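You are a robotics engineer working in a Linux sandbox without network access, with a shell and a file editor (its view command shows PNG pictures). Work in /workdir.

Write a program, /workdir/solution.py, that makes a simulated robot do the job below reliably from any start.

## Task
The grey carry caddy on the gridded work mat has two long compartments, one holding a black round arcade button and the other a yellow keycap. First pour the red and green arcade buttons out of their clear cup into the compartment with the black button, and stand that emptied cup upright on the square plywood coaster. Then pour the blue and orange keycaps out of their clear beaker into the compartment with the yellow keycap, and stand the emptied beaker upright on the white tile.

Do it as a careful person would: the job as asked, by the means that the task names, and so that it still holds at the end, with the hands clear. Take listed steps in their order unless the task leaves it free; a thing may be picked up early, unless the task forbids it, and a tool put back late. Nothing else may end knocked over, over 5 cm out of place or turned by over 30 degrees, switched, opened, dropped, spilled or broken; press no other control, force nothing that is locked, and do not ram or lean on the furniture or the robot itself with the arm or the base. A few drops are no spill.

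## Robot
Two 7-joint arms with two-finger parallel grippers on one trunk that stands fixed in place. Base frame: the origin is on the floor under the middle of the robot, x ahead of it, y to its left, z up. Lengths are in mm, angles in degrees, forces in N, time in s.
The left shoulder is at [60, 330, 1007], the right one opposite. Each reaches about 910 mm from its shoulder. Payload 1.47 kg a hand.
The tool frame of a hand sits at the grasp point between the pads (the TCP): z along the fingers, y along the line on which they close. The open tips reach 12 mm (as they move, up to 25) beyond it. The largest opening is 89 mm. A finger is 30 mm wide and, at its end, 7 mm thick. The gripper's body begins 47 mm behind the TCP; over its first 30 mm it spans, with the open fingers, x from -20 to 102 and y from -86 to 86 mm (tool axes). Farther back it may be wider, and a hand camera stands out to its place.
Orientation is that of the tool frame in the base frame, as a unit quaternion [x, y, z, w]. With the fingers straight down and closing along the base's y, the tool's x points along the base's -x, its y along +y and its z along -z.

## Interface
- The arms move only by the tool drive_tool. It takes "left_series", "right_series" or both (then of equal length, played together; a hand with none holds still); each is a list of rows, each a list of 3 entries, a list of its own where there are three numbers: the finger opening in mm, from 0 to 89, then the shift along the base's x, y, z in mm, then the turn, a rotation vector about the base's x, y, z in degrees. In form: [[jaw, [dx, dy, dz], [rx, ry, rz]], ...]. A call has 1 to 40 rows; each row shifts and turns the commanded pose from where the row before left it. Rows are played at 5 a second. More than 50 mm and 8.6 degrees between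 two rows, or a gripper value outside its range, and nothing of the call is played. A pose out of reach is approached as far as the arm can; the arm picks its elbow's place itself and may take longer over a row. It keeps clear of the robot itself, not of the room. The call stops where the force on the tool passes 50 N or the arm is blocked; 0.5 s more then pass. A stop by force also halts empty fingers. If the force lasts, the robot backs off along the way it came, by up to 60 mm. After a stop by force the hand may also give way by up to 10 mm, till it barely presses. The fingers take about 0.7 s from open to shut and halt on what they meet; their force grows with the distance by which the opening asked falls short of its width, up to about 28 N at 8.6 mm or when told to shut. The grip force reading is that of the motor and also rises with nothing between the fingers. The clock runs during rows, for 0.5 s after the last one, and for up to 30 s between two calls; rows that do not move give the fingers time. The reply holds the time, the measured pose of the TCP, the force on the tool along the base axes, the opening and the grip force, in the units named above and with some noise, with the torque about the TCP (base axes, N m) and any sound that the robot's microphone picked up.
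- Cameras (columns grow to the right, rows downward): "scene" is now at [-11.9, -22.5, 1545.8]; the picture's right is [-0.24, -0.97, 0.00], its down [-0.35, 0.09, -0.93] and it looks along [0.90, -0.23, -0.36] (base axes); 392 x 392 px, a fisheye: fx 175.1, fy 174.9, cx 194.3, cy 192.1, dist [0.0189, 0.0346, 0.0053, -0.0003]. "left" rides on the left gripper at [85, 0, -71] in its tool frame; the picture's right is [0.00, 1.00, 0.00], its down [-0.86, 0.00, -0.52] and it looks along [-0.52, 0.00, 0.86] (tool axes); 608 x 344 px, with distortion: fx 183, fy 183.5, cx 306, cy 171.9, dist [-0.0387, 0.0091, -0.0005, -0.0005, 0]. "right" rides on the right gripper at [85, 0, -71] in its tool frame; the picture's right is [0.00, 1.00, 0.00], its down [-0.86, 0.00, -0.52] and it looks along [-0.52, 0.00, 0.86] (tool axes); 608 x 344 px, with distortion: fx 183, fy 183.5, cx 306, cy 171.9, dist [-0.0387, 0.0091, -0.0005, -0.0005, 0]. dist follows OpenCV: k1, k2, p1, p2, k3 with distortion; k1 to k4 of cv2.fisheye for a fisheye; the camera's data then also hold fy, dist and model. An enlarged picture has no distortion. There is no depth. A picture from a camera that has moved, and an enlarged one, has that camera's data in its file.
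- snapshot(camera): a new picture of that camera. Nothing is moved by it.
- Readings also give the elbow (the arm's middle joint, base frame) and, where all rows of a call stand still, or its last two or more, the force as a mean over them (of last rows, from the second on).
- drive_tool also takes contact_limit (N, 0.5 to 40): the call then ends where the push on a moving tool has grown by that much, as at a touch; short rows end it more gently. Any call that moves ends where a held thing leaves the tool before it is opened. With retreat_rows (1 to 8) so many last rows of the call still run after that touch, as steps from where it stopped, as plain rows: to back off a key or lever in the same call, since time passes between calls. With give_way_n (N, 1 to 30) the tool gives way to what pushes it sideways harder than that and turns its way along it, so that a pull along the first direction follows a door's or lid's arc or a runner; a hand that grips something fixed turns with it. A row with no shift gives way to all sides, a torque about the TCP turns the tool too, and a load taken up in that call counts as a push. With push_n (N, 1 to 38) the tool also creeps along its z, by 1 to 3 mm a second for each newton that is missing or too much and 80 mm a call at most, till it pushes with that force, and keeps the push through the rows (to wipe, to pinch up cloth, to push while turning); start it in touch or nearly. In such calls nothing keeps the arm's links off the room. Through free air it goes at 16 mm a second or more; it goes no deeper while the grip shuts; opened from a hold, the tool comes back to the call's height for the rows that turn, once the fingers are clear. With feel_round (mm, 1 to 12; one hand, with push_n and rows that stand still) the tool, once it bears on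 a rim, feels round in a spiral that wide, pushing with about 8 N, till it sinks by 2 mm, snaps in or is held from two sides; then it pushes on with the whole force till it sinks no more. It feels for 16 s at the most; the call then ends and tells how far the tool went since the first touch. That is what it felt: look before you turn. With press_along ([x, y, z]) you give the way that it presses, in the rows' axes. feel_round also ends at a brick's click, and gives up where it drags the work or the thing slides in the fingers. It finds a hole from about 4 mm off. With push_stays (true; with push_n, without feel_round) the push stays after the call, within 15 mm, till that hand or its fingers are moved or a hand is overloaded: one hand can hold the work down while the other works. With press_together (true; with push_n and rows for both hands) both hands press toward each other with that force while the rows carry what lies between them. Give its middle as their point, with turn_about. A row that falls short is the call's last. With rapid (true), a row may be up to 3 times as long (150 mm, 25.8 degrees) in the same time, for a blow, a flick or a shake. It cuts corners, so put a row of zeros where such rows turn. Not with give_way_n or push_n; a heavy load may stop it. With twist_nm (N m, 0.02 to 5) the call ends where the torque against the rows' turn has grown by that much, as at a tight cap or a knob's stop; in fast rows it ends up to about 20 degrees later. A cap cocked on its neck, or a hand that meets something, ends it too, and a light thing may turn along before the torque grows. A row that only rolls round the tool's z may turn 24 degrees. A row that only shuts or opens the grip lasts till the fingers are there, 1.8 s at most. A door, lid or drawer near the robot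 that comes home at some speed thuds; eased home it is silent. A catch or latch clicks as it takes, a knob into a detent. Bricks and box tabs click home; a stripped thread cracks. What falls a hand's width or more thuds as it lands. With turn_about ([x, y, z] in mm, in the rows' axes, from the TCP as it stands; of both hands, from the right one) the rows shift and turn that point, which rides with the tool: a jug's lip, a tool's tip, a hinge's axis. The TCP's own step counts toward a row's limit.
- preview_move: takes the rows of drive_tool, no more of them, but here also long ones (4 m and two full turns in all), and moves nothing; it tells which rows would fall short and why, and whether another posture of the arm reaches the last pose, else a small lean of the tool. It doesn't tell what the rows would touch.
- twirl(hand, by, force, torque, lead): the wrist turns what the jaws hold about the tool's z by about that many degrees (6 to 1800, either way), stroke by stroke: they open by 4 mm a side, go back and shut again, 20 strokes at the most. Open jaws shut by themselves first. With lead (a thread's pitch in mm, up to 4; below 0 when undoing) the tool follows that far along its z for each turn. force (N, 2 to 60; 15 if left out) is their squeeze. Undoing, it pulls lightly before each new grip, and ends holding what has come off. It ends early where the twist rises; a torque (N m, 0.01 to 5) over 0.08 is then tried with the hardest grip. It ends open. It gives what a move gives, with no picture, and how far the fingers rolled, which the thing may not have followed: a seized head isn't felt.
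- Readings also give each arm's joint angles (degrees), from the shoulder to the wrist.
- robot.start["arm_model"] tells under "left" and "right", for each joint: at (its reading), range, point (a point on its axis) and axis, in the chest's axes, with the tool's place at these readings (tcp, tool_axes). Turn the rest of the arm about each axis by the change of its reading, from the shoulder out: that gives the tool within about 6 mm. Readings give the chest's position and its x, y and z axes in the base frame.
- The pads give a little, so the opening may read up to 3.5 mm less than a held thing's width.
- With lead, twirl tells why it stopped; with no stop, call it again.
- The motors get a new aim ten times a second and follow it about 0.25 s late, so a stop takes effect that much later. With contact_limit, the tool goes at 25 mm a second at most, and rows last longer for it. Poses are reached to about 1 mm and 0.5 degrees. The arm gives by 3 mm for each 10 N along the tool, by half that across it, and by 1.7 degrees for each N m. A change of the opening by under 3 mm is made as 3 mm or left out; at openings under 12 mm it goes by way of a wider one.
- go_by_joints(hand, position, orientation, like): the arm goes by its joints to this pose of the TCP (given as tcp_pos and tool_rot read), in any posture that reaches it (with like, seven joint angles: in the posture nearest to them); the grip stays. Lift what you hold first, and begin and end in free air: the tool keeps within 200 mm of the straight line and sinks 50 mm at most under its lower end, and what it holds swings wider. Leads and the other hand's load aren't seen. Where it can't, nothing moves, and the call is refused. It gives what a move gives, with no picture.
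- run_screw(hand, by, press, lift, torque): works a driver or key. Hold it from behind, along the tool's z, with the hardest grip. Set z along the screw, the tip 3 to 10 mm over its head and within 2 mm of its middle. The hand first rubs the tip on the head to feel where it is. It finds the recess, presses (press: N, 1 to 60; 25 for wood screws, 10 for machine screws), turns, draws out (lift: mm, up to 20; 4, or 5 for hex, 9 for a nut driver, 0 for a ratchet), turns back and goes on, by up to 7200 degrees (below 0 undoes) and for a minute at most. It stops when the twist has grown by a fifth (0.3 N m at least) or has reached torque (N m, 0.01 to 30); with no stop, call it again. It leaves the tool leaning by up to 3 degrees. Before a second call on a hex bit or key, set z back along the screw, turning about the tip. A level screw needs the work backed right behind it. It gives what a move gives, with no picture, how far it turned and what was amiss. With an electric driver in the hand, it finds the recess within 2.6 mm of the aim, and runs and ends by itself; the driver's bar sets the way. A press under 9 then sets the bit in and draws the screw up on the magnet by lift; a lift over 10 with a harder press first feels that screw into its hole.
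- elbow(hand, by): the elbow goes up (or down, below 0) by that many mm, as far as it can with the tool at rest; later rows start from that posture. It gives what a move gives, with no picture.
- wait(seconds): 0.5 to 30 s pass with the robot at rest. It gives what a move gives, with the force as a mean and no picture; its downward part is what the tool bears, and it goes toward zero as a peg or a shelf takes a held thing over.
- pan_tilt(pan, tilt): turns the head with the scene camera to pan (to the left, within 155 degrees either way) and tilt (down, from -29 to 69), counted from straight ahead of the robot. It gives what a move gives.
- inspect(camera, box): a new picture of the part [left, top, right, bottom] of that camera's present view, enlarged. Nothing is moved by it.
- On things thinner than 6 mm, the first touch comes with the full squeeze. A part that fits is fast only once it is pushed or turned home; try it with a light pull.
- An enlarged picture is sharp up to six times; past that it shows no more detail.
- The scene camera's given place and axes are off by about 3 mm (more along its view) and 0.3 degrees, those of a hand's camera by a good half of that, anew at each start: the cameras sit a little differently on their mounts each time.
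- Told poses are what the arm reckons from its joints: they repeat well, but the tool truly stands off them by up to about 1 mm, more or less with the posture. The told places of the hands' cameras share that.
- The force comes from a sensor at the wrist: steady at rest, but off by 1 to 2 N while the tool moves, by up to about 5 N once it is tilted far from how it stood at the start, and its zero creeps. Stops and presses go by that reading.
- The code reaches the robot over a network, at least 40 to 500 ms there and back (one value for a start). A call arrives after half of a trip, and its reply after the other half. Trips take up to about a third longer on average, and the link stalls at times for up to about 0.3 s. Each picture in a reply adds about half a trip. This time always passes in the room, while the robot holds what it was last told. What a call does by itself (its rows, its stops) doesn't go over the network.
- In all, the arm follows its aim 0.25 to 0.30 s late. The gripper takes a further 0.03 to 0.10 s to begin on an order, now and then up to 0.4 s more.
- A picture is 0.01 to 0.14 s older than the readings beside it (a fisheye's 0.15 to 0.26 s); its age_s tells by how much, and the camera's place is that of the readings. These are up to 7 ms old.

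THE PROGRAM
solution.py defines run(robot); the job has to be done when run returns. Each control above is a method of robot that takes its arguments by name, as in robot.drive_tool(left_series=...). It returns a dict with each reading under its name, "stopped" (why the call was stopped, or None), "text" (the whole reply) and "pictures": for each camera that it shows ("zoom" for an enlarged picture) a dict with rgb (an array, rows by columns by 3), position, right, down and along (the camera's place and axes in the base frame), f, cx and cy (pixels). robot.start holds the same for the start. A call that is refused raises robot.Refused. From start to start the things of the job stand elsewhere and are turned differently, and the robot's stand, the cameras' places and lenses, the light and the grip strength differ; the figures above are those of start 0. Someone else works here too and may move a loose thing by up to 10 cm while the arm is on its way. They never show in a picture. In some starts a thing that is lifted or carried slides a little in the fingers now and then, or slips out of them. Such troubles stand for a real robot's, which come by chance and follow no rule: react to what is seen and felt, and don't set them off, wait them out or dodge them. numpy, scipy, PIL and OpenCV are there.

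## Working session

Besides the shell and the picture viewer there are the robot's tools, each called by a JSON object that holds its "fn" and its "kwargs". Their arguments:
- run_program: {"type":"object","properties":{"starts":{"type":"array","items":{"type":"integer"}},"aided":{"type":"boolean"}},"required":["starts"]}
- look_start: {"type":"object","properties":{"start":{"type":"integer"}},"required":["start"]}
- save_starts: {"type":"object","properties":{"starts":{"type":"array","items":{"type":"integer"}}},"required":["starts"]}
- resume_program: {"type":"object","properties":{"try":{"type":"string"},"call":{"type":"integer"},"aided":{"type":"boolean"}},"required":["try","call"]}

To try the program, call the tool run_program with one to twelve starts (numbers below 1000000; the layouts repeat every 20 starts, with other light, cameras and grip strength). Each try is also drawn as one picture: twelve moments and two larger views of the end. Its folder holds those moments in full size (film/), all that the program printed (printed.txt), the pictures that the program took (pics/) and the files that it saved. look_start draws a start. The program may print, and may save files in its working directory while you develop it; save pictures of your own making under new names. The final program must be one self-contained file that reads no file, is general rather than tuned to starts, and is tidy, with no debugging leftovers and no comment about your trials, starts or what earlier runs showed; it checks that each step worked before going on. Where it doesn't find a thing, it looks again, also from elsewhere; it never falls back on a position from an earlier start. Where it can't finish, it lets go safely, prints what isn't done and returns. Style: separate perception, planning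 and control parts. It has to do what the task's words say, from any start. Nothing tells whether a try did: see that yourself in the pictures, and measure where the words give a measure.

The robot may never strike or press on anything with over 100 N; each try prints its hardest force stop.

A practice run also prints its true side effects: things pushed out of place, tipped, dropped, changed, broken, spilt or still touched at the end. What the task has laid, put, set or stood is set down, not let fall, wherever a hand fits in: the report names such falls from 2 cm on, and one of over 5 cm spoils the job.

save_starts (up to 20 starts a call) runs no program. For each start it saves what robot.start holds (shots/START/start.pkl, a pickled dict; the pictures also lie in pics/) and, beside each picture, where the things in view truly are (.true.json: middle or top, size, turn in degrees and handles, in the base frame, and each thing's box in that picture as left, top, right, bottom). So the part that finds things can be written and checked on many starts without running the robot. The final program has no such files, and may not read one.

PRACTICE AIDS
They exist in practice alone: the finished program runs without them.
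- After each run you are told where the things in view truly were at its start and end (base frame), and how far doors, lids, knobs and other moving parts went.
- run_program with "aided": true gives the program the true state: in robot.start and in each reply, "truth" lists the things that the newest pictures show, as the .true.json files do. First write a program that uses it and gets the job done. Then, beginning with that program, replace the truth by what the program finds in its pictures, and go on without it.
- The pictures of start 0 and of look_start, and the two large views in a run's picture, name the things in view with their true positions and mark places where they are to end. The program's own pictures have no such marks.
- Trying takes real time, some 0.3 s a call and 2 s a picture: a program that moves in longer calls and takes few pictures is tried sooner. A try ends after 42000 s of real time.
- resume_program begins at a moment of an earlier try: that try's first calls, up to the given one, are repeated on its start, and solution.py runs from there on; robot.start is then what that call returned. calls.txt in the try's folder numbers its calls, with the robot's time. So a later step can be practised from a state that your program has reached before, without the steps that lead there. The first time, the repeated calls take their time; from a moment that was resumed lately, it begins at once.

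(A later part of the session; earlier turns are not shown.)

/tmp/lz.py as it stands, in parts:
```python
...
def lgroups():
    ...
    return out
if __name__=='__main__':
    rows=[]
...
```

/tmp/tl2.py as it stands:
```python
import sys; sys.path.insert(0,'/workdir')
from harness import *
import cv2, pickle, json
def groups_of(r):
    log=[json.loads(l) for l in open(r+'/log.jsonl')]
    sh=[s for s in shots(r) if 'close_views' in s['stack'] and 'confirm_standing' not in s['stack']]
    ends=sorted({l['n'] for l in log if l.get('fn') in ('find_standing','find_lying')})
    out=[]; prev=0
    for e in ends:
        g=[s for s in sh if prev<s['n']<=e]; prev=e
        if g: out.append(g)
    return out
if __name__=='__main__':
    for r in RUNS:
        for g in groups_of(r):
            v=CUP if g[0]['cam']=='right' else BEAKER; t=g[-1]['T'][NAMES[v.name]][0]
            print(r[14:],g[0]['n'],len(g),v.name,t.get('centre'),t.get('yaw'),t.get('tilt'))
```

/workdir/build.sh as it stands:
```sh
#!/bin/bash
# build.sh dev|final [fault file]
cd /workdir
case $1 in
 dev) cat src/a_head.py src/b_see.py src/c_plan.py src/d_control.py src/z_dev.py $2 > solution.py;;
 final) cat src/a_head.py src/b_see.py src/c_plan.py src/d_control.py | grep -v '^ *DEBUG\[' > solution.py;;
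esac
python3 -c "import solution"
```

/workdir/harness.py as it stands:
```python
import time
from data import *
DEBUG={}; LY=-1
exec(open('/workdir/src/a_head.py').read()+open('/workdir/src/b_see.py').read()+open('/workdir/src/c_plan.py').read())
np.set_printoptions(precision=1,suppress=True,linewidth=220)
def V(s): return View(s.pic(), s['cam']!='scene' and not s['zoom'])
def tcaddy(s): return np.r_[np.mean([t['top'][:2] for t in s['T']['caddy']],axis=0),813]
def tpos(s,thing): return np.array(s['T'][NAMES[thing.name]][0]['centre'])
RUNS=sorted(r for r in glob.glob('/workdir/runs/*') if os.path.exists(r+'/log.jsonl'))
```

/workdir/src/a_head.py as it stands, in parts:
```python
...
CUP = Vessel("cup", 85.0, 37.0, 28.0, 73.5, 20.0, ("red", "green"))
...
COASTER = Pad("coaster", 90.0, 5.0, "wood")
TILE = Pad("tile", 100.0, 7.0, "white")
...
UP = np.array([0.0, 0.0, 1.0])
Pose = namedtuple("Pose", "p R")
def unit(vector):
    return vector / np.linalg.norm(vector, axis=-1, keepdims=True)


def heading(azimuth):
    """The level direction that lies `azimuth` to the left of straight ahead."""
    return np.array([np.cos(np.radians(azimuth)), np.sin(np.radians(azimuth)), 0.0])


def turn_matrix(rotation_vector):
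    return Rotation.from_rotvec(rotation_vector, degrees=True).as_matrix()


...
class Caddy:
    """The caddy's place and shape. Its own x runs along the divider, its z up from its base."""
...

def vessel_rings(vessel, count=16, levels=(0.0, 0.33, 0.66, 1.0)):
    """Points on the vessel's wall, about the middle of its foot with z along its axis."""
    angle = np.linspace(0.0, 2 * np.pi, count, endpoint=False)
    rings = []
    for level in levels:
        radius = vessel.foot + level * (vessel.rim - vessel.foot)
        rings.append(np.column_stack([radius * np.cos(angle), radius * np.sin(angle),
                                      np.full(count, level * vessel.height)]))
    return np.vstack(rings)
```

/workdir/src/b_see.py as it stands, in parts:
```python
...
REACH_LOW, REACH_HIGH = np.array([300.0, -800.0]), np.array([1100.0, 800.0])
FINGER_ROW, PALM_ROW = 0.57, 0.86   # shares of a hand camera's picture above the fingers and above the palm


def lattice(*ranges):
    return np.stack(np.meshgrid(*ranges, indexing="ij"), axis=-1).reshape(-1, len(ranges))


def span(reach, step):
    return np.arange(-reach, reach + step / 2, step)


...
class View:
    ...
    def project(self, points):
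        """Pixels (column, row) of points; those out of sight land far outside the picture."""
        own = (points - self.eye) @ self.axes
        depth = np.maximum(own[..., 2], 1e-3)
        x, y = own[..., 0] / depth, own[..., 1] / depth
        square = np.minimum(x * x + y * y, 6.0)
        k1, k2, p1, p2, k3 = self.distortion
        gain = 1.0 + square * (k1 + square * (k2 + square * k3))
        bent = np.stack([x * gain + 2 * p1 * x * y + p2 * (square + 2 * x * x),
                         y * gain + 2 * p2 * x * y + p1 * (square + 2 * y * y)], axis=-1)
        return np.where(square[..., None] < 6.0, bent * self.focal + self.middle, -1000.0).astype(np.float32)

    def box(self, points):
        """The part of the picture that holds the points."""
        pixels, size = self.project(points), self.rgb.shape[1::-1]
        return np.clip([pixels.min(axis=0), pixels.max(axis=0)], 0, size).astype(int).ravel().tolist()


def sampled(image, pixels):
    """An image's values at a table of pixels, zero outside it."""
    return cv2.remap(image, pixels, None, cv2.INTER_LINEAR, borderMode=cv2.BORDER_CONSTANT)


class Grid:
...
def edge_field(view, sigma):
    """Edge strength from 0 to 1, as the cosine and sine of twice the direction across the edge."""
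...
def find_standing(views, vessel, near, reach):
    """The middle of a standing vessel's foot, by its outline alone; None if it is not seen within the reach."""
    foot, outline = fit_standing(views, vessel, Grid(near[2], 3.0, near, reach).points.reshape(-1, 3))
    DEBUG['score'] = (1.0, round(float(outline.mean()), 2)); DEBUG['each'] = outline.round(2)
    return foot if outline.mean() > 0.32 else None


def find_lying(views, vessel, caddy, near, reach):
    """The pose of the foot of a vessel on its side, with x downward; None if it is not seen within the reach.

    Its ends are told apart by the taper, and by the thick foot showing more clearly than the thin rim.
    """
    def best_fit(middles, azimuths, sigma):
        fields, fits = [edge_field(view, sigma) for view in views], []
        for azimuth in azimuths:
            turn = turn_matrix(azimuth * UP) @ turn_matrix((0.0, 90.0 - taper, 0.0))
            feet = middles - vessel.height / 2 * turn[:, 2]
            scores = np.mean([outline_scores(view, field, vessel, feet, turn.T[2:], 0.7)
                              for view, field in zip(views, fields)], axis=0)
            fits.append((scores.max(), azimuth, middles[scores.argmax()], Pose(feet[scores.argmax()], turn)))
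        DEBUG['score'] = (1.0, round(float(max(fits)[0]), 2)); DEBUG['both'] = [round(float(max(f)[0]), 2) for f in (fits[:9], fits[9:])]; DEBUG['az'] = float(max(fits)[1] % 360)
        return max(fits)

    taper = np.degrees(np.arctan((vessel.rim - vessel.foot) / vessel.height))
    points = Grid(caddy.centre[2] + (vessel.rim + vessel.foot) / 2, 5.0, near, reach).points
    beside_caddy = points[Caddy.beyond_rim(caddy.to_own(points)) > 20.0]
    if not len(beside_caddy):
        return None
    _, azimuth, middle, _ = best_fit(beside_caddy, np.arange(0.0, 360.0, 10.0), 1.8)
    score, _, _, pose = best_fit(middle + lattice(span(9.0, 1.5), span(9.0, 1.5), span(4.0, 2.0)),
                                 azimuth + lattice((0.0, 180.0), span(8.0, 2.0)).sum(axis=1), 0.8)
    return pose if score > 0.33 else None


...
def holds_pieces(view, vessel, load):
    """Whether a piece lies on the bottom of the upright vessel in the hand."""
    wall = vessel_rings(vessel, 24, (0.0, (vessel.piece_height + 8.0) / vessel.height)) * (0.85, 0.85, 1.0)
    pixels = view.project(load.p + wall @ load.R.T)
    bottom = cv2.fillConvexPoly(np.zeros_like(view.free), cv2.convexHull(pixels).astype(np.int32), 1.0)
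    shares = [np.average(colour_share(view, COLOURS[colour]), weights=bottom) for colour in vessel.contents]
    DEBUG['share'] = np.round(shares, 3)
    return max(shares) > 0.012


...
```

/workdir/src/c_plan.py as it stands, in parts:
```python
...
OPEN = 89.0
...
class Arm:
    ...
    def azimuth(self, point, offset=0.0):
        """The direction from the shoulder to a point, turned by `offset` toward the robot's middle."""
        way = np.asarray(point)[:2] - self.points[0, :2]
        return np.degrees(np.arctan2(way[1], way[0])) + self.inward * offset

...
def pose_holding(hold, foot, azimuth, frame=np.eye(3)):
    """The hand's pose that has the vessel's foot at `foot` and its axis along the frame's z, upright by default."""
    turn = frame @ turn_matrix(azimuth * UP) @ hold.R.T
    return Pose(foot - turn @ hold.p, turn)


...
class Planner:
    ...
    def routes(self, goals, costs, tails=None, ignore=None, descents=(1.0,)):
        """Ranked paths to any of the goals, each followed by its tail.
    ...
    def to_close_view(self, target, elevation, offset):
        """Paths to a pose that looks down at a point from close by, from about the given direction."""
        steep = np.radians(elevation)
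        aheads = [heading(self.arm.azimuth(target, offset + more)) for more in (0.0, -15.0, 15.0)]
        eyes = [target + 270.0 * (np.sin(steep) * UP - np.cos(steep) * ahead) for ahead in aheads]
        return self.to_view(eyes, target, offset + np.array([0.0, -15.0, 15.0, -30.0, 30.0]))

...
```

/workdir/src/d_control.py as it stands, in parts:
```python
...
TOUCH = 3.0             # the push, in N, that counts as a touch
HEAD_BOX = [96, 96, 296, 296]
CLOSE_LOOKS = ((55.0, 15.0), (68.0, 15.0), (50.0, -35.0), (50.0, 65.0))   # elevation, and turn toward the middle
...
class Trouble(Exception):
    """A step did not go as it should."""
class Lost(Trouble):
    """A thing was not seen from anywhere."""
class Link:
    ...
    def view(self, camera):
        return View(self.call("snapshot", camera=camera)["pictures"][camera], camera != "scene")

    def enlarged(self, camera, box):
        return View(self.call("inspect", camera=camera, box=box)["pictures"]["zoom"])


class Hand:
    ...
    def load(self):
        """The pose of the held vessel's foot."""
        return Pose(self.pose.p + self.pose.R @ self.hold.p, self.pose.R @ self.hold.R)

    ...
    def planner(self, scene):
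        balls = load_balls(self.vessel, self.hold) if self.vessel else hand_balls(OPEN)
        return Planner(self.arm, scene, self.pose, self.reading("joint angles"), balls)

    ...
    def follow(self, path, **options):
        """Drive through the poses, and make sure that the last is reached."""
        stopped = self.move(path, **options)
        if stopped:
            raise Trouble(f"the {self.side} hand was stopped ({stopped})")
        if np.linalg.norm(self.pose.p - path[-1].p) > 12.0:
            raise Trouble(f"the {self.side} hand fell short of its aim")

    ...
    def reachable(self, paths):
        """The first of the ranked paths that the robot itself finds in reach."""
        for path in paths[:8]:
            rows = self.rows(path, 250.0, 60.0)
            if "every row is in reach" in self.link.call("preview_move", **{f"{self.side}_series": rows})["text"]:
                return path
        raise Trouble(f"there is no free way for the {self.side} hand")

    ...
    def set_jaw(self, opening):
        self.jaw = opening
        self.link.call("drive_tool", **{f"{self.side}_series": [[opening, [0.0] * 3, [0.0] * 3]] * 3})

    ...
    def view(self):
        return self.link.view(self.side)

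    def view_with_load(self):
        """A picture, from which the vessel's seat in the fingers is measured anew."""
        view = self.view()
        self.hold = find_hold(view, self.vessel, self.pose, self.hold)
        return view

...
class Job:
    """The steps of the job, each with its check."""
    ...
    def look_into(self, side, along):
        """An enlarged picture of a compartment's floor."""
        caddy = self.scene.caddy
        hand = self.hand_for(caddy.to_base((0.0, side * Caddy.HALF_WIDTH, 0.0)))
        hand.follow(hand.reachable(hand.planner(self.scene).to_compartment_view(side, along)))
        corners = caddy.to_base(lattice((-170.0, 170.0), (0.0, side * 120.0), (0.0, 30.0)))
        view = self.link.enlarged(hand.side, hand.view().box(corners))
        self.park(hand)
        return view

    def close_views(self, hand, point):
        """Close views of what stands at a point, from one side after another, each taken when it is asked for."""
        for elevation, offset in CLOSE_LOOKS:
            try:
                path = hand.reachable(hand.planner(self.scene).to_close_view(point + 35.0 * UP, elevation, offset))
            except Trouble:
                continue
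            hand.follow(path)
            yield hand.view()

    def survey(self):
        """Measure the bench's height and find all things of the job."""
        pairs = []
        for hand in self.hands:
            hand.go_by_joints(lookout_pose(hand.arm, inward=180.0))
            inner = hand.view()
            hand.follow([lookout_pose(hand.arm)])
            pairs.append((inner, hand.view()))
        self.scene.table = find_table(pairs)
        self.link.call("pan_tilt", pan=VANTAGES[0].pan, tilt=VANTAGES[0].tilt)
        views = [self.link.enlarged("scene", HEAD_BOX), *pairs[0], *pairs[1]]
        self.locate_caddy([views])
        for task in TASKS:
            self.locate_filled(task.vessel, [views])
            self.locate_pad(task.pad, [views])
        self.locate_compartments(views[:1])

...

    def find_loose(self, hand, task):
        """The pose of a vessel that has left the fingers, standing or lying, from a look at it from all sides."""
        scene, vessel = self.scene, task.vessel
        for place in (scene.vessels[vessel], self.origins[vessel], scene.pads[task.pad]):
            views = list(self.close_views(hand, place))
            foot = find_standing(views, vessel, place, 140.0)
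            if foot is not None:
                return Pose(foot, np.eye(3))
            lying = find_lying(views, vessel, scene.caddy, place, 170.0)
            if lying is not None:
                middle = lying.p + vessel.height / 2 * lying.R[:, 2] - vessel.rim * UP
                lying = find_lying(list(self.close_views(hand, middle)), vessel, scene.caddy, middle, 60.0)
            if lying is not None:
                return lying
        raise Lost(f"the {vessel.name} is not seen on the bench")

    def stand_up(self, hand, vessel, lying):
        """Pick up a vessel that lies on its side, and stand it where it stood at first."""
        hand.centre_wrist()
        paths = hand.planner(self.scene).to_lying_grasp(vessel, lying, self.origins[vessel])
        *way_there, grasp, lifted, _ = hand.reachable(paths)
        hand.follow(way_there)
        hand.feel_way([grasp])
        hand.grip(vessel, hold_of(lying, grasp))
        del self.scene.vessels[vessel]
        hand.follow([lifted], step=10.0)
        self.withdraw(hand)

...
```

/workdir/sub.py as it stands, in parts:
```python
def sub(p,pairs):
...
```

View /workdir/view/a.png

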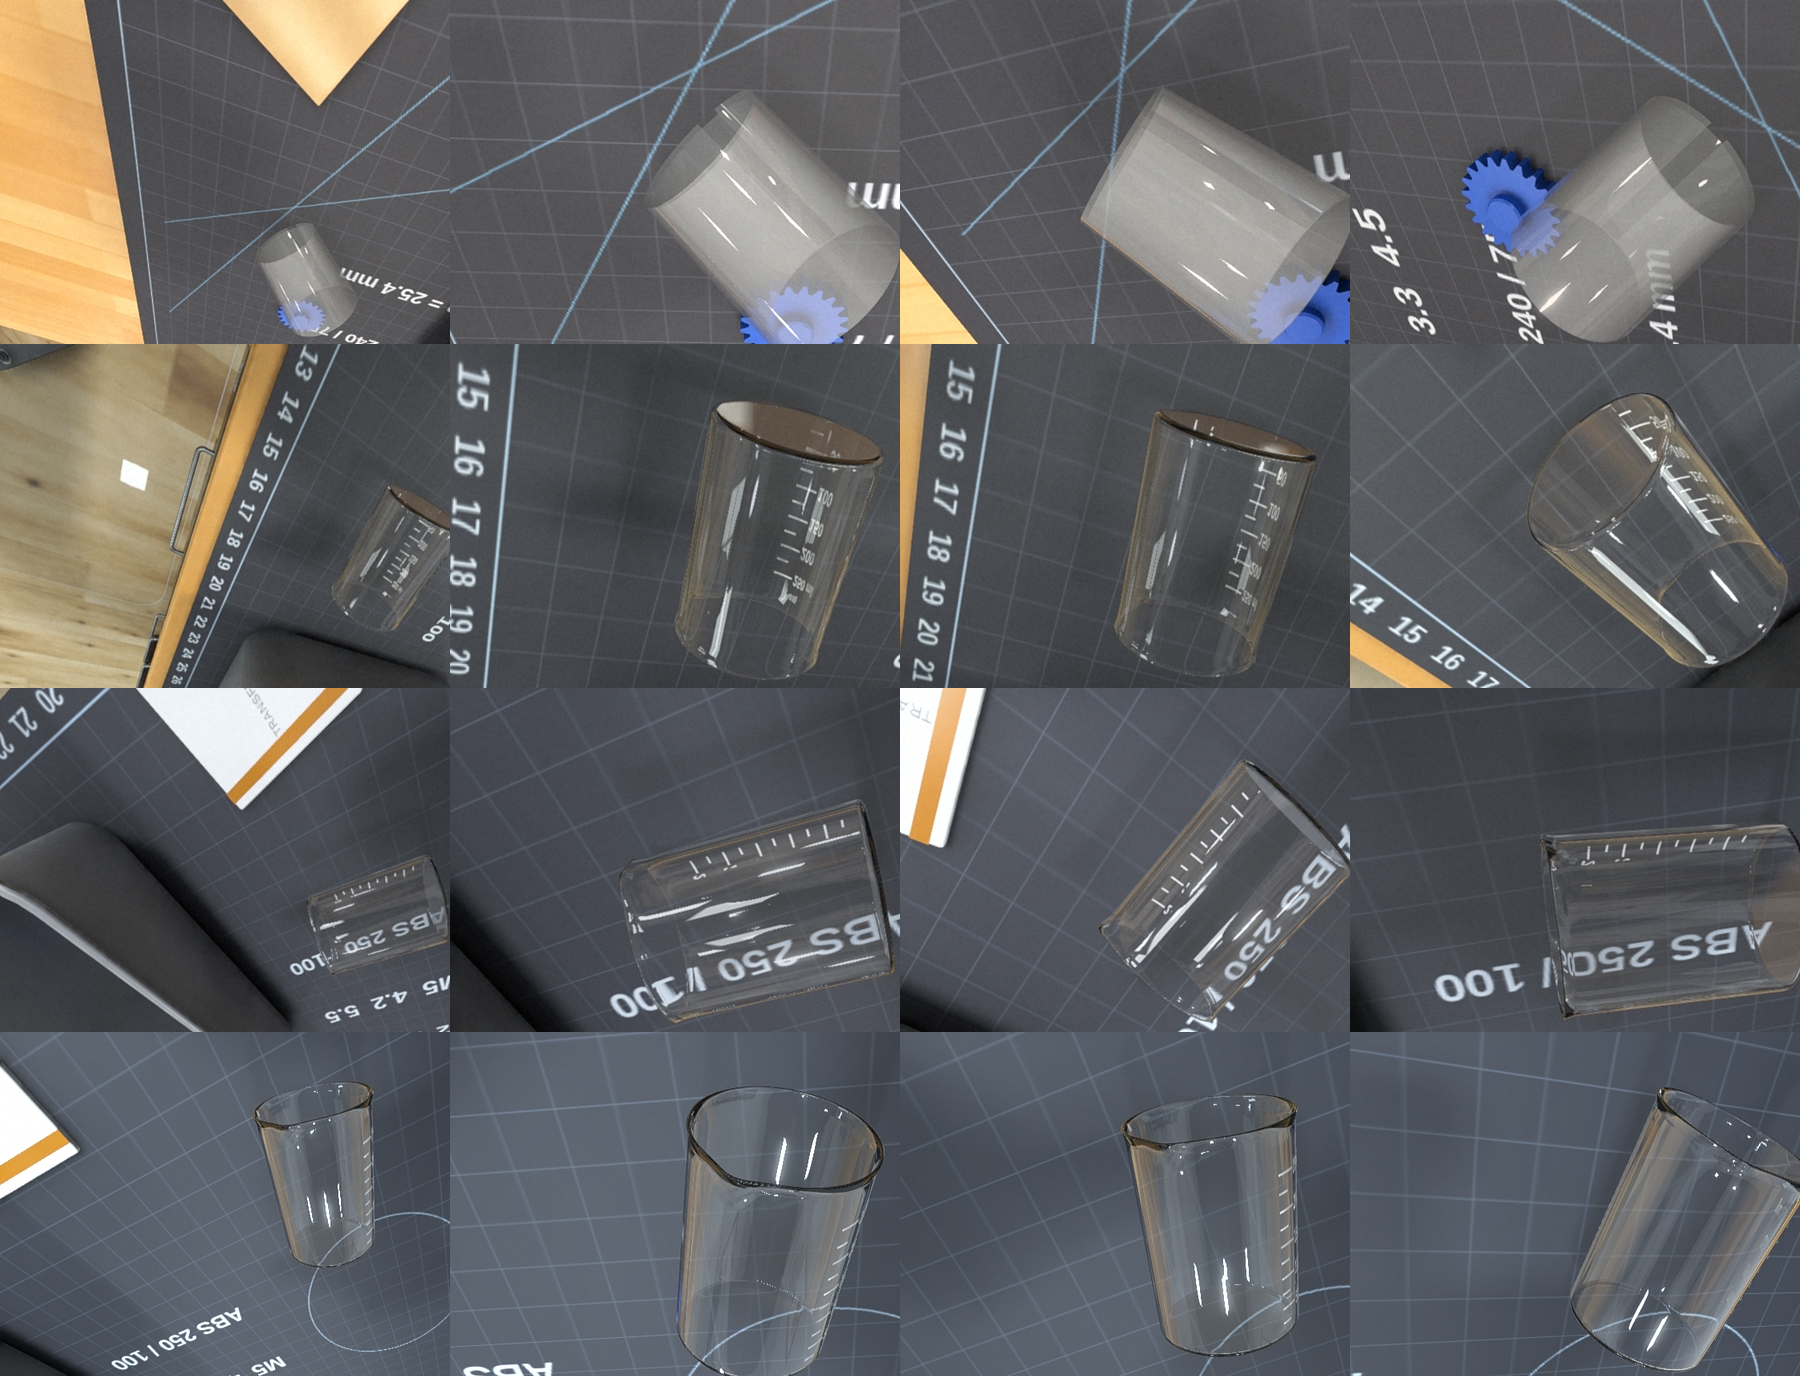

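```bash
cd /workdir && python3 -c "
import json
for t in json.load(open('shots/1/pics/000_scene.true.json')):
    if 'beaker' in t['name'] or 'cup' in t['name']: print(t)
" ; cat > /tmp/lz2.py <<'EOF'
import sys; sys.path.insert(0,'/tmp')
from lz import *
from multiprocessing import Pool
def ring_score(views,fields,c,ax,r):
    a=np.linspace(0,2*np.pi,60,endpoint=False)[:,None]; u=unit(np.cross(ax,UP)); w=np.cross(ax,u); out=[]
    pts=c[:,None]+r[:,None,None]*(np.cos(a)*u+np.sin(a)*w); d=np.cos(a)*w-np.sin(a)*u
    for v,f in zip(views,fields):
        px=v.project(pts); x,y=np.moveaxis(v.project(pts+0.5*d)-px,-1,0); e=sampled(f,px)
        out.append((((y*y-x*x)*e[...,0]-2*x*y*e[...,1])/(x*x+y*y+1e-9)).mean(1))
    return np.mean(out,0)
def job(k):
    cv2.setNumThreads(1); r,v,t,wide,near=lgroups()[k]; c=np.array(t['centre']); s=int(r.split('start')[1]); out=[f'{r[14:]} {v.name}']
    caddy=Caddy(tcaddy(wide[0][0]) if 'caddy' in wide[0][0]['T'] else (700,0,813),0.)
    for name,views,reach in (('plain',[V(p[0]) for p in wide],150.),('wide',[V(p[1]) for p in wide],150.),('plainnear',[V(p[0]) for p in near],30.),('near',[V(p[1]) for p in near],30.)):
        f=find_lying(views,v,caddy,np.r_[c[:2]+(3,4),813.],reach); d=dict(DEBUG)
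        out.append(f"{name} {d['both']} az{d['az']:.0f} "+('-' if f is None else f'{np.linalg.norm(f.p+f.R[:,2]*v.height/2-c):.0f}'))
    if f is not None:
        fields=[edge_field(w,0.8) for w in views]; L=lattice(span(6,1.),span(6,1.),span(4,1.),np.arange(26,40,1.))
        for end in (0,1):
            sc=ring_score(views,fields,f.p+end*v.height*f.R[:,2]+L[:,:3],f.R[:,2],L[:,3]); out.append(f'end{end} {L[sc.argmax()]} {sc.max():.2f}')
    return ' | '.join(out)
if __name__=='__main__':
    with Pool(2) as p:
        for l in p.imap(job,range(len(lgroups()))): print(l,flush=True)
EOF
sed -i 's/pose if score > 0.33/pose if score > LY/' src/b_see.py; time python3 /tmp/lz2.py
```

```text
019_start11 cup | plain [0.47, 0.26] az44 1 | wide [0.44, 0.23] az44 1 | plainnear [0.49, 0.23] az42 3 | near [0.37, 0.14] az44 4 | end0 [ 2. -1. -2. 30.] 0.44 | end1 [ 2. -2. -1. 37.] 0.41
019_start11 beaker | plain [0.43, 0.4] az276 5 | wide [0.46, 0.4] az278 4 | plainnear [0.46, 0.45] az276 4 | near [0.44, 0.48] az276 4 | end0 [ 2. -2. -4. 33.] 0.58 | end1 [ 2. -4. -3. 35.] 0.44
019_start3 cup | plain [0.59, 0.42] az108 3 | wide [0.57, 0.32] az108 4 | plainnear [0.48, 0.37] az106 2 | near [0.4, 0.19] az108 4 | end0 [ 0.  1. -1. 29.] 0.32 | end1 [ 0.  0. -1. 37.] 0.38
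019_start6 cup | plain [0.5, 0.32] az10 4 | wide [0.46, 0.28] az10 3 | plainnear [0.49, 0.33] az8 4 | near [0.35, 0.21] az8 4 | end0 [-2. -1.  3. 30.] 0.46 | end1 [ 0.  1. -1. 38.] 0.43
019_start6 beaker | plain [0.43, 0.31] az268 6 | wide [0.48, 0.34] az264 3 | plainnear [0.39, 0.32] az266 3 | near [0.49, 0.42] az266 4 | end0 [-1. -1.  0. 32.] 0.50 | end1 [-4.  2.  2. 33.] 0.39
019_start9 cup | plain [0.52, 0.24] az182 4 | wide [0.51, 0.17] az182 4 | plainnear [0.52, 0.28] az182 3 | near [0.38, 0.12] az182 4 | end0 [ 0.  1. -1. 29.] 0.36 | end1 [ 0.  1. -3. 37.] 0.54
019_start9 beaker | plain [0.49, 0.43] az168 4 | wide [0.53, 0.45] az168 3 | plainnear [0.43, 0.39] az166 3 | near [0.54, 0.43] az168 3 | end0 [-2.  0.  2. 33.] 0.43 | end1 [ 0.  0.  2. 34.] 0.65Traceback (most recent call last):
  File "<string>", line 4, in <module>
    if 'beaker' in t['name'] or 'cup' in t['name']: print(t)
                   ~^^^^^^^^
TypeError: string indices must be integers, not 'str'

real	1m29.551s
user	2m27.833s
sys	0m11.457s
```

```bash
cd /workdir && python3 - <<'EOF'
from sub import sub
sub('b_see.py',[
('''        return np.clip([pixels.min(axis=0), pixels.max(axis=0)], 0, size).astype(int).ravel().tolist()
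''','''        return np.clip([pixels.min(axis=0), pixels.max(axis=0)], 0, size).astype(int).ravel().tolist()

    def covered(self, points):
        """A mask of the part of the picture that the points span."""
        pixels, mask = self.project(points).astype(np.int32), np.zeros_like(self.free)
        in_sight = pixels[pixels[:, 0] != OUT_OF_SIGHT]
        return cv2.fillConvexPoly(mask, cv2.convexHull(in_sight), 1.0) if len(in_sight) else mask
'''),
('bent * self.focal + self.middle, -1000.0)','bent * self.focal + self.middle, OUT_OF_SIGHT)'),
('''above the fingers and above the palm
''','''above the fingers and above the palm
OUT_OF_SIGHT = -1000.0
'''),
('''    pixels = view.project(load.p + wall @ load.R.T)
    bottom = cv2.fillConvexPoly(np.zeros_like(view.free), cv2.convexHull(pixels).astype(np.int32), 1.0)
''','''    bottom = view.covered(load.p + wall @ load.R.T)
'''),
('def find_lying(views, vessel, caddy, near, reach):','def find_lying(views, vessel, caddy, pad_place, near, reach):'),
('''    Its ends are told apart by the taper, and by the thick foot showing more clearly than the thin rim.
''','''    Its ends are told apart by the taper, and by the thick foot showing more clearly than the thin rim.
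    The pad is left out of the pictures, since its straight edges could pass for the vessel's flanks.
'''),
('''        fields, fits = [edge_field(view, sigma) for view in views], []
''','''        fields = [edge_field(view, sigma) * (1.0 - view.covered(circle(pad_place, 78.0)))[..., None] for view in views]
        fits = []
'''),
('pose if score > LY','pose if score > 0.3'),
])
sub('a_head.py',[
(('def vessel_rings(','    return np.vstack(rings)'),'''def vessel_rings(vessel, count=16, levels=(0.0, 0.33, 0.66, 1.0)):
    """Points on the vessel's wall, about the middle of its foot with z along its axis."""
    rings = [circle(level * vessel.height * UP, vessel.foot + level * (vessel.rim - vessel.foot), count)
             for level in levels]
'''),
('''def turn_matrix(''','''def circle(centre, radius, count=16):
    """Points on a level circle."""
    return centre + radius * np.array([heading(360.0 * k / count) for k in range(count)])


def turn_matrix('''),
])
sub('d_control.py',[
('''        view = self.link.enlarged(hand.side, hand.view().box(corners))
''','''        view = hand.view_of(corners)
'''),
('''    def view_with_load(self):''','''    def view_of(self, points):
        """An enlarged picture that holds the points."""
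        return self.link.enlarged(self.side, self.view().box(points))

    def view_with_load(self):'''),
(('    def close_views(','    def survey('),'''    def close_views(self, hand, point, reach=None):
        """Close views of what is at a point, from one side after another, each taken when it is asked for.

        With a reach, they are enlarged to show that much of the bench round the point.
        """
        target = point + 35.0 * UP
        for elevation, offset in CLOSE_LOOKS:
            try:
                path = hand.reachable(hand.planner(self.scene).to_close_view(target, elevation, offset))
            except Trouble:
                continue
            hand.follow(path)
            yield hand.view_of(circle(target, reach)) if reach else hand.view()

'''),
(('    def find_loose(','    def stand_up('),'''    def find_loose(self, hand, task):
        """The pose of a vessel that has left the fingers, standing or lying, from looks at it from all sides."""
        vessel, caddy, pad_place = task.vessel, self.scene.caddy, self.scene.pads[task.pad]
        for place in (self.scene.vessels[vessel], self.origins[vessel], pad_place):
            views = list(self.close_views(hand, place, SEARCH_REACH))
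            foot = find_standing(views, vessel, place, SEARCH_REACH)
            if foot is not None:
                return Pose(foot, np.eye(3))
            lying = find_lying(views, vessel, caddy, pad_place, place, SEARCH_REACH)
            if lying is not None:
                middle = lying.p + vessel.height / 2 * lying.R[:, 2] - vessel.rim * UP
                views = list(self.close_views(hand, middle, 0.75 * SEARCH_REACH))
                lying = find_lying(views, vessel, caddy, pad_place, middle, 60.0)
            if lying is not None:
                return lying
        raise Lost(f"the {vessel.name} is not seen on the bench")

'''),
('''HEAD_BOX =''','''SEARCH_REACH = 170.0    # how far round a place a fallen vessel is looked for
HEAD_BOX ='''),
])
EOF
cat > /tmp/lz3.py <<'EOF'
import sys; sys.path.insert(0,'/tmp')
from lz import *
import tl2
from multiprocessing import Pool
def job(k):
    cv2.setNumThreads(1); r,v,t,wide,near=lgroups()[k]; c=np.array(t['centre']); out=[f'{r[14:]} {v.name}']
    log=[json.loads(l) for l in open(r+'/log.jsonl')]
    cd=[l for l in log if l.get('fn')=='find_caddy' and l['result']][0]['result']; caddy=Caddy(cd[:3],cd[3]); pad=tpos(wide[0][0],COASTER if v is CUP else TILE)
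    views=[V(p[1]) for p in wide]; near=np.r_[c[:2]+(3,4),813.]
    t0=time.time(); find_standing(views,v,near,170.); out.append(f"stand {DEBUG['score'][1]}")
    f=find_lying(views,v,caddy,pad,near,170.); d=dict(DEBUG)
    out.append(f"{d['both']} az{d['az']:.0f} "+('-' if f is None else f'{np.linalg.norm(f.p+f.R[:,2]*v.height/2-c):.0f}')+f' {time.time()-t0:.0f}s')
    for a in (0,90,180,270):
        DEBUG.clear(); find_lying(views,v,caddy,pad,near+125*heading(a),70.); out.append(str(DEBUG.get('score',[0,0])[1]))
    return ' | '.join(out)
if __name__=='__main__':
    with Pool(2) as p:
        for l in p.imap(job,range(len(lgroups()))): print(l,flush=True)
EOF
time python3 /tmp/lz3.py
```

```text
019_start11 cup | stand 0.16 | [0.44, 0.23] az44 1 16s | 0.23 | 0.17 | 0.25 | 0.23
019_start11 beaker | stand 0.17 | [0.46, 0.4] az278 4 14s | 0.15 | 0.31 | 0.27 | 0.28
019_start3 cup | stand 0.17 | [0.57, 0.32] az108 4 11s | 0.2 | 0.18 | 0.2 | 0.24
019_start6 cup | stand 0.14 | [0.46, 0.28] az10 3 16s | 0.19 | 0.19 | 0.22 | 0.22
019_start6 beaker | stand 0.15 | [0.48, 0.33] az264 3 16s | 0.18 | 0.23 | 0.18 | 0.15
019_start9 cup | stand 0.16 | [0.47, 0.13] az184 3 17s | 0.22 | 0.22 | 0.26 | 0.19
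019_start9 beaker | stand 0.16 | [0.53, 0.45] az168 3 16s | 0.27 | 0.22 | 0.28 | 0.28
real	1m39.548s
user	2m37.909s
sys	0m19.877s
```

```bash
cd /workdir && sed -i 's/pose if score > 0.3 else/pose if score > 0.34 else/' src/b_see.py && cat > src/fault_e.py <<'EOF'

# ---- injected faults: each emptied vessel is let go once with a tilt, so that it topples
import zlib
_stand, DONE = Job.stand, set()
def stand(job, hand, task):
    vessel = task.vessel
    if vessel in DONE: return _stand(job, hand, task)
    DONE.add(vessel)
    rng = np.random.default_rng(zlib.crc32(job.link.robot.start['pictures']['scene']['rgb'].tobytes()) + len(DONE))
    for _ in range(40):
        az = rng.uniform(0, 360); frame = turn_matrix(70.0 * heading(az + 90.0))
        spot = job.origins[vessel] + np.r_[rng.uniform(-60, 30), rng.uniform(-20, 70) * -hand.arm.inward, 42.0] - 35 * heading(az)
        goals = [pose_holding(hand.hold, spot, hand.arm.azimuth(spot, o), frame) for o in (30, 0, 60)]
        try: path = hand.reachable(hand.planner(job.scene).routes(goals, [0, 0, 0]))
        except Trouble: continue
        hand.follow(path); print('TOPPLE', vessel.name, round(az), spot.round()); hand.vessel = None; hand.set_jaw(OPEN)
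        raise Trouble('of a forced topple')
Job.stand = stand
EOF
./build.sh dev src/fault_e.py
```

```text
(no output)
```

{"fn": "run_program", "kwargs": {"starts": [0,2,5,7,10,13], "aided": true}}

```text
start 0: the program ran to its end; ended at 423 s after 231 calls; force stops 0; side effects: measuring cup tipped; picture: runs/022_start0/film.png
truly, at the start (base frame, mm): empty measuring cup middle [766.0, -330.0, 856.0], turned -90.0 degrees; caddy top [811.0, -109.0, 817.0], turned 0.0 degrees; arcade button middle [766.0, -317.0, 827.0], turned -90.0 degrees; arcade button middle [766.0, -343.0, 827.0], turned -90.0 degrees; plywood coaster middle [645.0, -347.0, 815.0], turned -156.0 degrees; lab beaker middle [779.0, 210.0, 860.0], turned 0.0 degrees; caddy top [811.0, 8.0, 817.0], turned 0.0 degrees; transfer tile middle [727.0, 345.0, 816.0], turned 161.0 degrees
truly, at the end (base frame, mm): empty measuring cup middle [725.0, -289.0, 847.0], turned -22.0 degrees; caddy top [811.0, -109.0, 817.0], turned 0.0 degrees; arcade button middle [713.0, -75.0, 827.0], turned -59.0 degrees; plywood coaster middle [645.0, -347.0, 815.0], turned -156.0 degrees; lab beaker middle [779.0, 210.0, 860.0], turned 0.0 degrees; caddy top [811.0, 8.0, 817.0], turned 0.0 degrees; transfer tile middle [727.0, 345.0, 816.0], turned 161.0 degrees
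truly, parts that move: wide cabinet first drawer slides from 0 (shut) to 317 (open) mm: 0 at the start, 0 to 0 on the way, 0 at the end
TOPPLE cup 71 [ 700. -344.  853.]
Trying again, because of a forced topple.
Trying again, because there is no free way for the right hand.
Trying again, because there is no free way for the right hand.
Trying again, because there is no free way for the right hand.
Giving up, because there is no free way for the right hand.
Not done: standing the cup on the coaster.
Not done: pouring the beaker into the compartment with the yellow piece.
Not done: standing the beaker on the tile.

start 2: the program ran to its end; ended at 406 s after 258 calls; force stops 0; side effects: beaker tipped; picture: runs/022_start2/film.png
truly, at the start (base frame, mm): empty measuring cup middle [655.0, -469.0, 856.0], turned -90.0 degrees; caddy top [700.0, -248.0, 817.0], turned 0.0 degrees; arcade button middle [655.0, -456.0, 827.0], turned -90.0 degrees; arcade button middle [655.0, -482.0, 827.0], turned -90.0 degrees; plywood coaster middle [520.0, -633.0, 815.0], turned -49.0 degrees; lab beaker middle [668.0, 71.0, 860.0], turned 0.0 degrees; caddy top [700.0, -131.0, 817.0], turned 0.0 degrees; transfer tile middle [529.0, 51.0, 816.0], turned -98.0 degrees
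truly, at the end (base frame, mm): empty measuring cup middle [517.0, -633.0, 861.0], turned -100.0 degrees; caddy top [700.0, -248.0, 817.0], turned 0.0 degrees; arcade button middle [591.0, -235.0, 827.0], turned 107.0 degrees; arcade button middle [562.0, -230.0, 827.0], turned -37.0 degrees; plywood coaster middle [520.0, -633.0, 815.0], turned -49.0 degrees; lab beaker middle [888.0, -36.0, 849.0], turned 135.0 degrees; caddy top [700.0, -131.0, 817.0], turned 0.0 degrees; transfer tile middle [529.0, 51.0, 816.0], turned -98.0 degrees; carry caddy middle [700.0, -189.0, 918.0], turned 0.0 degrees
truly, parts that move: end cabinet first drawer slides from 0 (shut) to 383 (open) mm: 0 at the start, 0 to 0 on the way, 0 at the end; wide cabinet first drawer slides from 0 (shut) to 317 (open) mm: 0 at the start, 0 to 0 on the way, 0 at the end; middle cabinet first drawer slides from 0 (shut) to 383 (open) mm: 0 at the start, 0 to 0 on the way, 0 at the end
TOPPLE cup 68 [ 588. -540.  855.]
Trying again, because of a forced topple.
TOPPLE beaker 44 [666.  77. 855.]
Trying again, because of a forced topple.
Giving up, because the beaker is not seen on the bench.
Not done: standing the beaker on the tile.

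start 5: the program ran to its end; ended at 187 s after 109 calls; force stops 0; side effects: measuring cup is still touched; picture: runs/022_start5/film.png
truly, at the start (base frame, mm): empty measuring cup middle [575.0, -280.0, 856.0], turned -90.0 degrees; caddy top [620.0, -59.0, 817.0], turned 0.0 degrees; arcade button middle [575.0, -267.0, 827.0], turned -90.0 degrees; arcade button middle [575.0, -293.0, 827.0], turned -90.0 degrees; plywood coaster middle [450.0, -276.0, 815.0], turned -75.0 degrees; lab beaker middle [588.0, 260.0, 860.0], turned 0.0 degrees; caddy top [620.0, 58.0, 817.0], turned 0.0 degrees; transfer tile middle [518.0, 381.0, 816.0], turned -120.0 degrees
truly, at the end (base frame, mm): empty measuring cup middle [567.0, -287.0, 859.0], turned 176.0 degrees; caddy top [620.0, -59.0, 817.0], turned 0.0 degrees; plywood coaster middle [450.0, -276.0, 815.0], turned -75.0 degrees; lab beaker middle [588.0, 260.0, 860.0], turned 0.0 degrees; caddy top [620.0, 58.0, 817.0], turned 0.0 degrees; transfer tile middle [518.0, 381.0, 816.0], turned -120.0 degrees; printed gear middle [745.0, -300.0, 821.0], turned -90.0 degrees; carry caddy middle [620.0, 0.0, 918.0], turned 0.0 degrees; gridded work mat middle [705.0, 65.0, 811.0], turned -90.0 degrees; wide cabinet first drawer middle [684.0, -210.0, 543.0], slid to 0.0 (shut 0.0, open 317.0)
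truly, parts that move: wide cabinet first drawer slides from 0 (shut) to 317 (open) mm: 0 at the start, 0 to 0 on the way, 0 at the end
TOPPLE cup 284 [ 532. -284.  855.]
Trying again, because of a forced topple.
Trying again, because the cup did not touch down where it should.
Trying again, because the cup did not touch down where it should.
Trying again, because the cup did not touch down where it should.
Giving up, because the cup did not touch down where it should.
The right hand stays where it is, because the cup did not touch down where it should.
Not done: standing the cup on the coaster.
Not done: pouring the beaker into the compartment with the yellow piece.
Not done: standing the beaker on the tile.

start 7: the program ran to its end; ended at 425 s after 276 calls; force stops 1, the hardest at 50 N; side effects: none; picture: runs/022_start7/film.png
truly, at the start (base frame, mm): empty measuring cup middle [655.0, -404.0, 856.0], turned -90.0 degrees; caddy top [700.0, -183.0, 817.0], turned 0.0 degrees; arcade button middle [655.0, -391.0, 827.0], turned -90.0 degrees; arcade button middle [655.0, -417.0, 827.0], turned -90.0 degrees; plywood coaster middle [681.0, -511.0, 815.0], turned 0.0 degrees; lab beaker middle [668.0, 136.0, 860.0], turned 0.0 degrees; caddy top [700.0, -66.0, 817.0], turned 0.0 degrees; transfer tile middle [539.0, 174.0, 816.0], turned 79.0 degrees
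truly, at the end (base frame, mm): empty measuring cup middle [684.0, -510.0, 861.0], turned 149.0 degrees; caddy top [700.0, -183.0, 817.0], turned 0.0 degrees; arcade button middle [681.0, -181.0, 827.0], turned 117.0 degrees; arcade button middle [597.0, -146.0, 827.0], turned -131.0 degrees; plywood coaster middle [681.0, -511.0, 815.0], turned 0.0 degrees; lab beaker middle [540.0, 171.0, 867.0], turned 19.0 degrees; caddy top [700.0, -66.0, 817.0], turned 0.0 degrees; keycap middle [653.0, -38.0, 822.0], turned -4.0 degrees; keycap middle [628.0, -77.0, 822.0], turned -172.0 degrees; transfer tile middle [539.0, 174.0, 816.0], turned 79.0 degrees
truly, parts that move: wide cabinet first drawer slides from 0 (shut) to 317 (open) mm: 0 at the start, 0 to 0 on the way, 0 at the end; end cabinet first drawer slides from 0 (shut) to 383 (open) mm: 0 at the start, 0 to 0 on the way, 0 at the end; middle cabinet first drawer slides from 0 (shut) to 383 (open) mm: 0 at the start, 0 to 0 on the way, 0 at the end
TOPPLE cup 138 [ 630. -418.  852.]
Trying again, because of a forced topple.
Trying again, because the left hand was stopped (stopped in row 27 (left hand): the force on the tool passed its limit at 50 N (the readings are from after the stop); the commanded pose is now the measured one).
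Trying again, because the fingers did not close on the beaker.

start 10: the program ran to its end; ended at 500 s after 267 calls; force stops 0; side effects: none; picture: runs/022_start10/film.png
truly, at the start (base frame, mm): empty measuring cup middle [655.0, -347.0, 856.0], turned -90.0 degrees; caddy top [700.0, -126.0, 817.0], turned 0.0 degrees; arcade button middle [655.0, -334.0, 827.0], turned -90.0 degrees; arcade button middle [655.0, -360.0, 827.0], turned -90.0 degrees; plywood coaster middle [521.0, -449.0, 815.0], turned 30.0 degrees; lab beaker middle [668.0, 193.0, 860.0], turned 0.0 degrees; caddy top [700.0, -9.0, 817.0], turned 0.0 degrees; transfer tile middle [569.0, 356.0, 816.0], turned 5.0 degrees
truly, at the end (base frame, mm): empty measuring cup middle [526.0, -447.0, 861.0], turned -134.0 degrees; caddy top [700.0, -126.0, 817.0], turned 0.0 degrees; arcade button middle [566.0, -103.0, 827.0], turned 26.0 degrees; plywood coaster middle [521.0, -449.0, 815.0], turned 30.0 degrees; lab beaker middle [566.0, 357.0, 867.0], turned 87.0 degrees; caddy top [700.0, -9.0, 817.0], turned 0.0 degrees; keycap middle [572.0, -42.0, 822.0], turned -77.0 degrees; keycap middle [656.0, -33.0, 822.0], turned 38.0 degrees; transfer tile middle [569.0, 356.0, 816.0], turned 5.0 degrees
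truly, parts that move: wide cabinet first drawer slides from 0 (shut) to 317 (open) mm: 0 at the start, 0 to 0 on the way, 0 at the end; end cabinet first drawer slides from 0 (shut) to 383 (open) mm: 0 at the start, 0 to 0 on the way, 0 at the end; middle cabinet first drawer slides from 0 (shut) to 383 (open) mm: 0 at the start, 0 to 0 on the way, 0 at the end; middle cabinet second drawer slides from 0 (shut) to 383 (open) mm: -0 at the start, -0 to -0 on the way, -0 at the end
TOPPLE cup 102 [ 694. -368.  855.]
Trying again, because of a forced topple.
TOPPLE beaker 210 [674. 233. 855.]
Trying again, because of a forced topple.

start 13: the program ran to its end; ended at 652 s after 374 calls; force stops 0; side effects: beaker tipped; picture: runs/022_start13/film.png
truly, at the start (base frame, mm): empty measuring cup middle [697.0, -280.0, 856.0], turned -90.0 degrees; caddy top [742.0, -59.0, 817.0], turned 0.0 degrees; arcade button middle [697.0, -267.0, 827.0], turned -90.0 degrees; arcade button middle [697.0, -293.0, 827.0], turned -90.0 degrees; plywood coaster middle [563.0, -426.0, 815.0], turned 16.0 degrees; lab beaker middle [710.0, 260.0, 860.0], turned 0.0 degrees; caddy top [742.0, 58.0, 817.0], turned 0.0 degrees; transfer tile middle [725.0, 455.0, 816.0], turned 38.0 degrees
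truly, at the end (base frame, mm): empty measuring cup middle [563.0, -427.0, 861.0], turned -1.0 degrees; caddy top [742.0, -59.0, 817.0], turned 0.0 degrees; arcade button middle [683.0, -34.0, 827.0], turned 8.0 degrees; plywood coaster middle [563.0, -426.0, 815.0], turned 16.0 degrees; lab beaker middle [684.0, 223.0, 849.0], turned 18.0 degrees; caddy top [742.0, 58.0, 817.0], turned 0.0 degrees; transfer tile middle [725.0, 455.0, 816.0], turned 38.0 degrees
truly, parts that move: wide cabinet first drawer slides from 0 (shut) to 317 (open) mm: 0 at the start, 0 to 0 on the way, 0 at the end; wide cabinet second drawer slides from 0 (shut) to 317 (open) mm: 0 at the start, 0 to 0 on the way, 0 at the end; middle cabinet first drawer slides from 0 (shut) to 383 (open) mm: 0 at the start, 0 to 0 on the way, 0 at the end; middle cabinet second drawer slides from 0 (shut) to 383 (open) mm: -0 at the start, -0 to -0 on the way, -0 at the end
TOPPLE cup 311 [ 617. -318.  855.]
Trying again, because of a forced topple.
TOPPLE beaker 289 [664. 283. 855.]
Trying again, because of a forced topple.
Trying again, because there is no free way for the left hand.
Trying again, because there is no free way for the left hand.
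Trying again, because there is no free way for the left hand.
Giving up, because there is no free way for the left hand.
Not done: standing the beaker on the tile.
```

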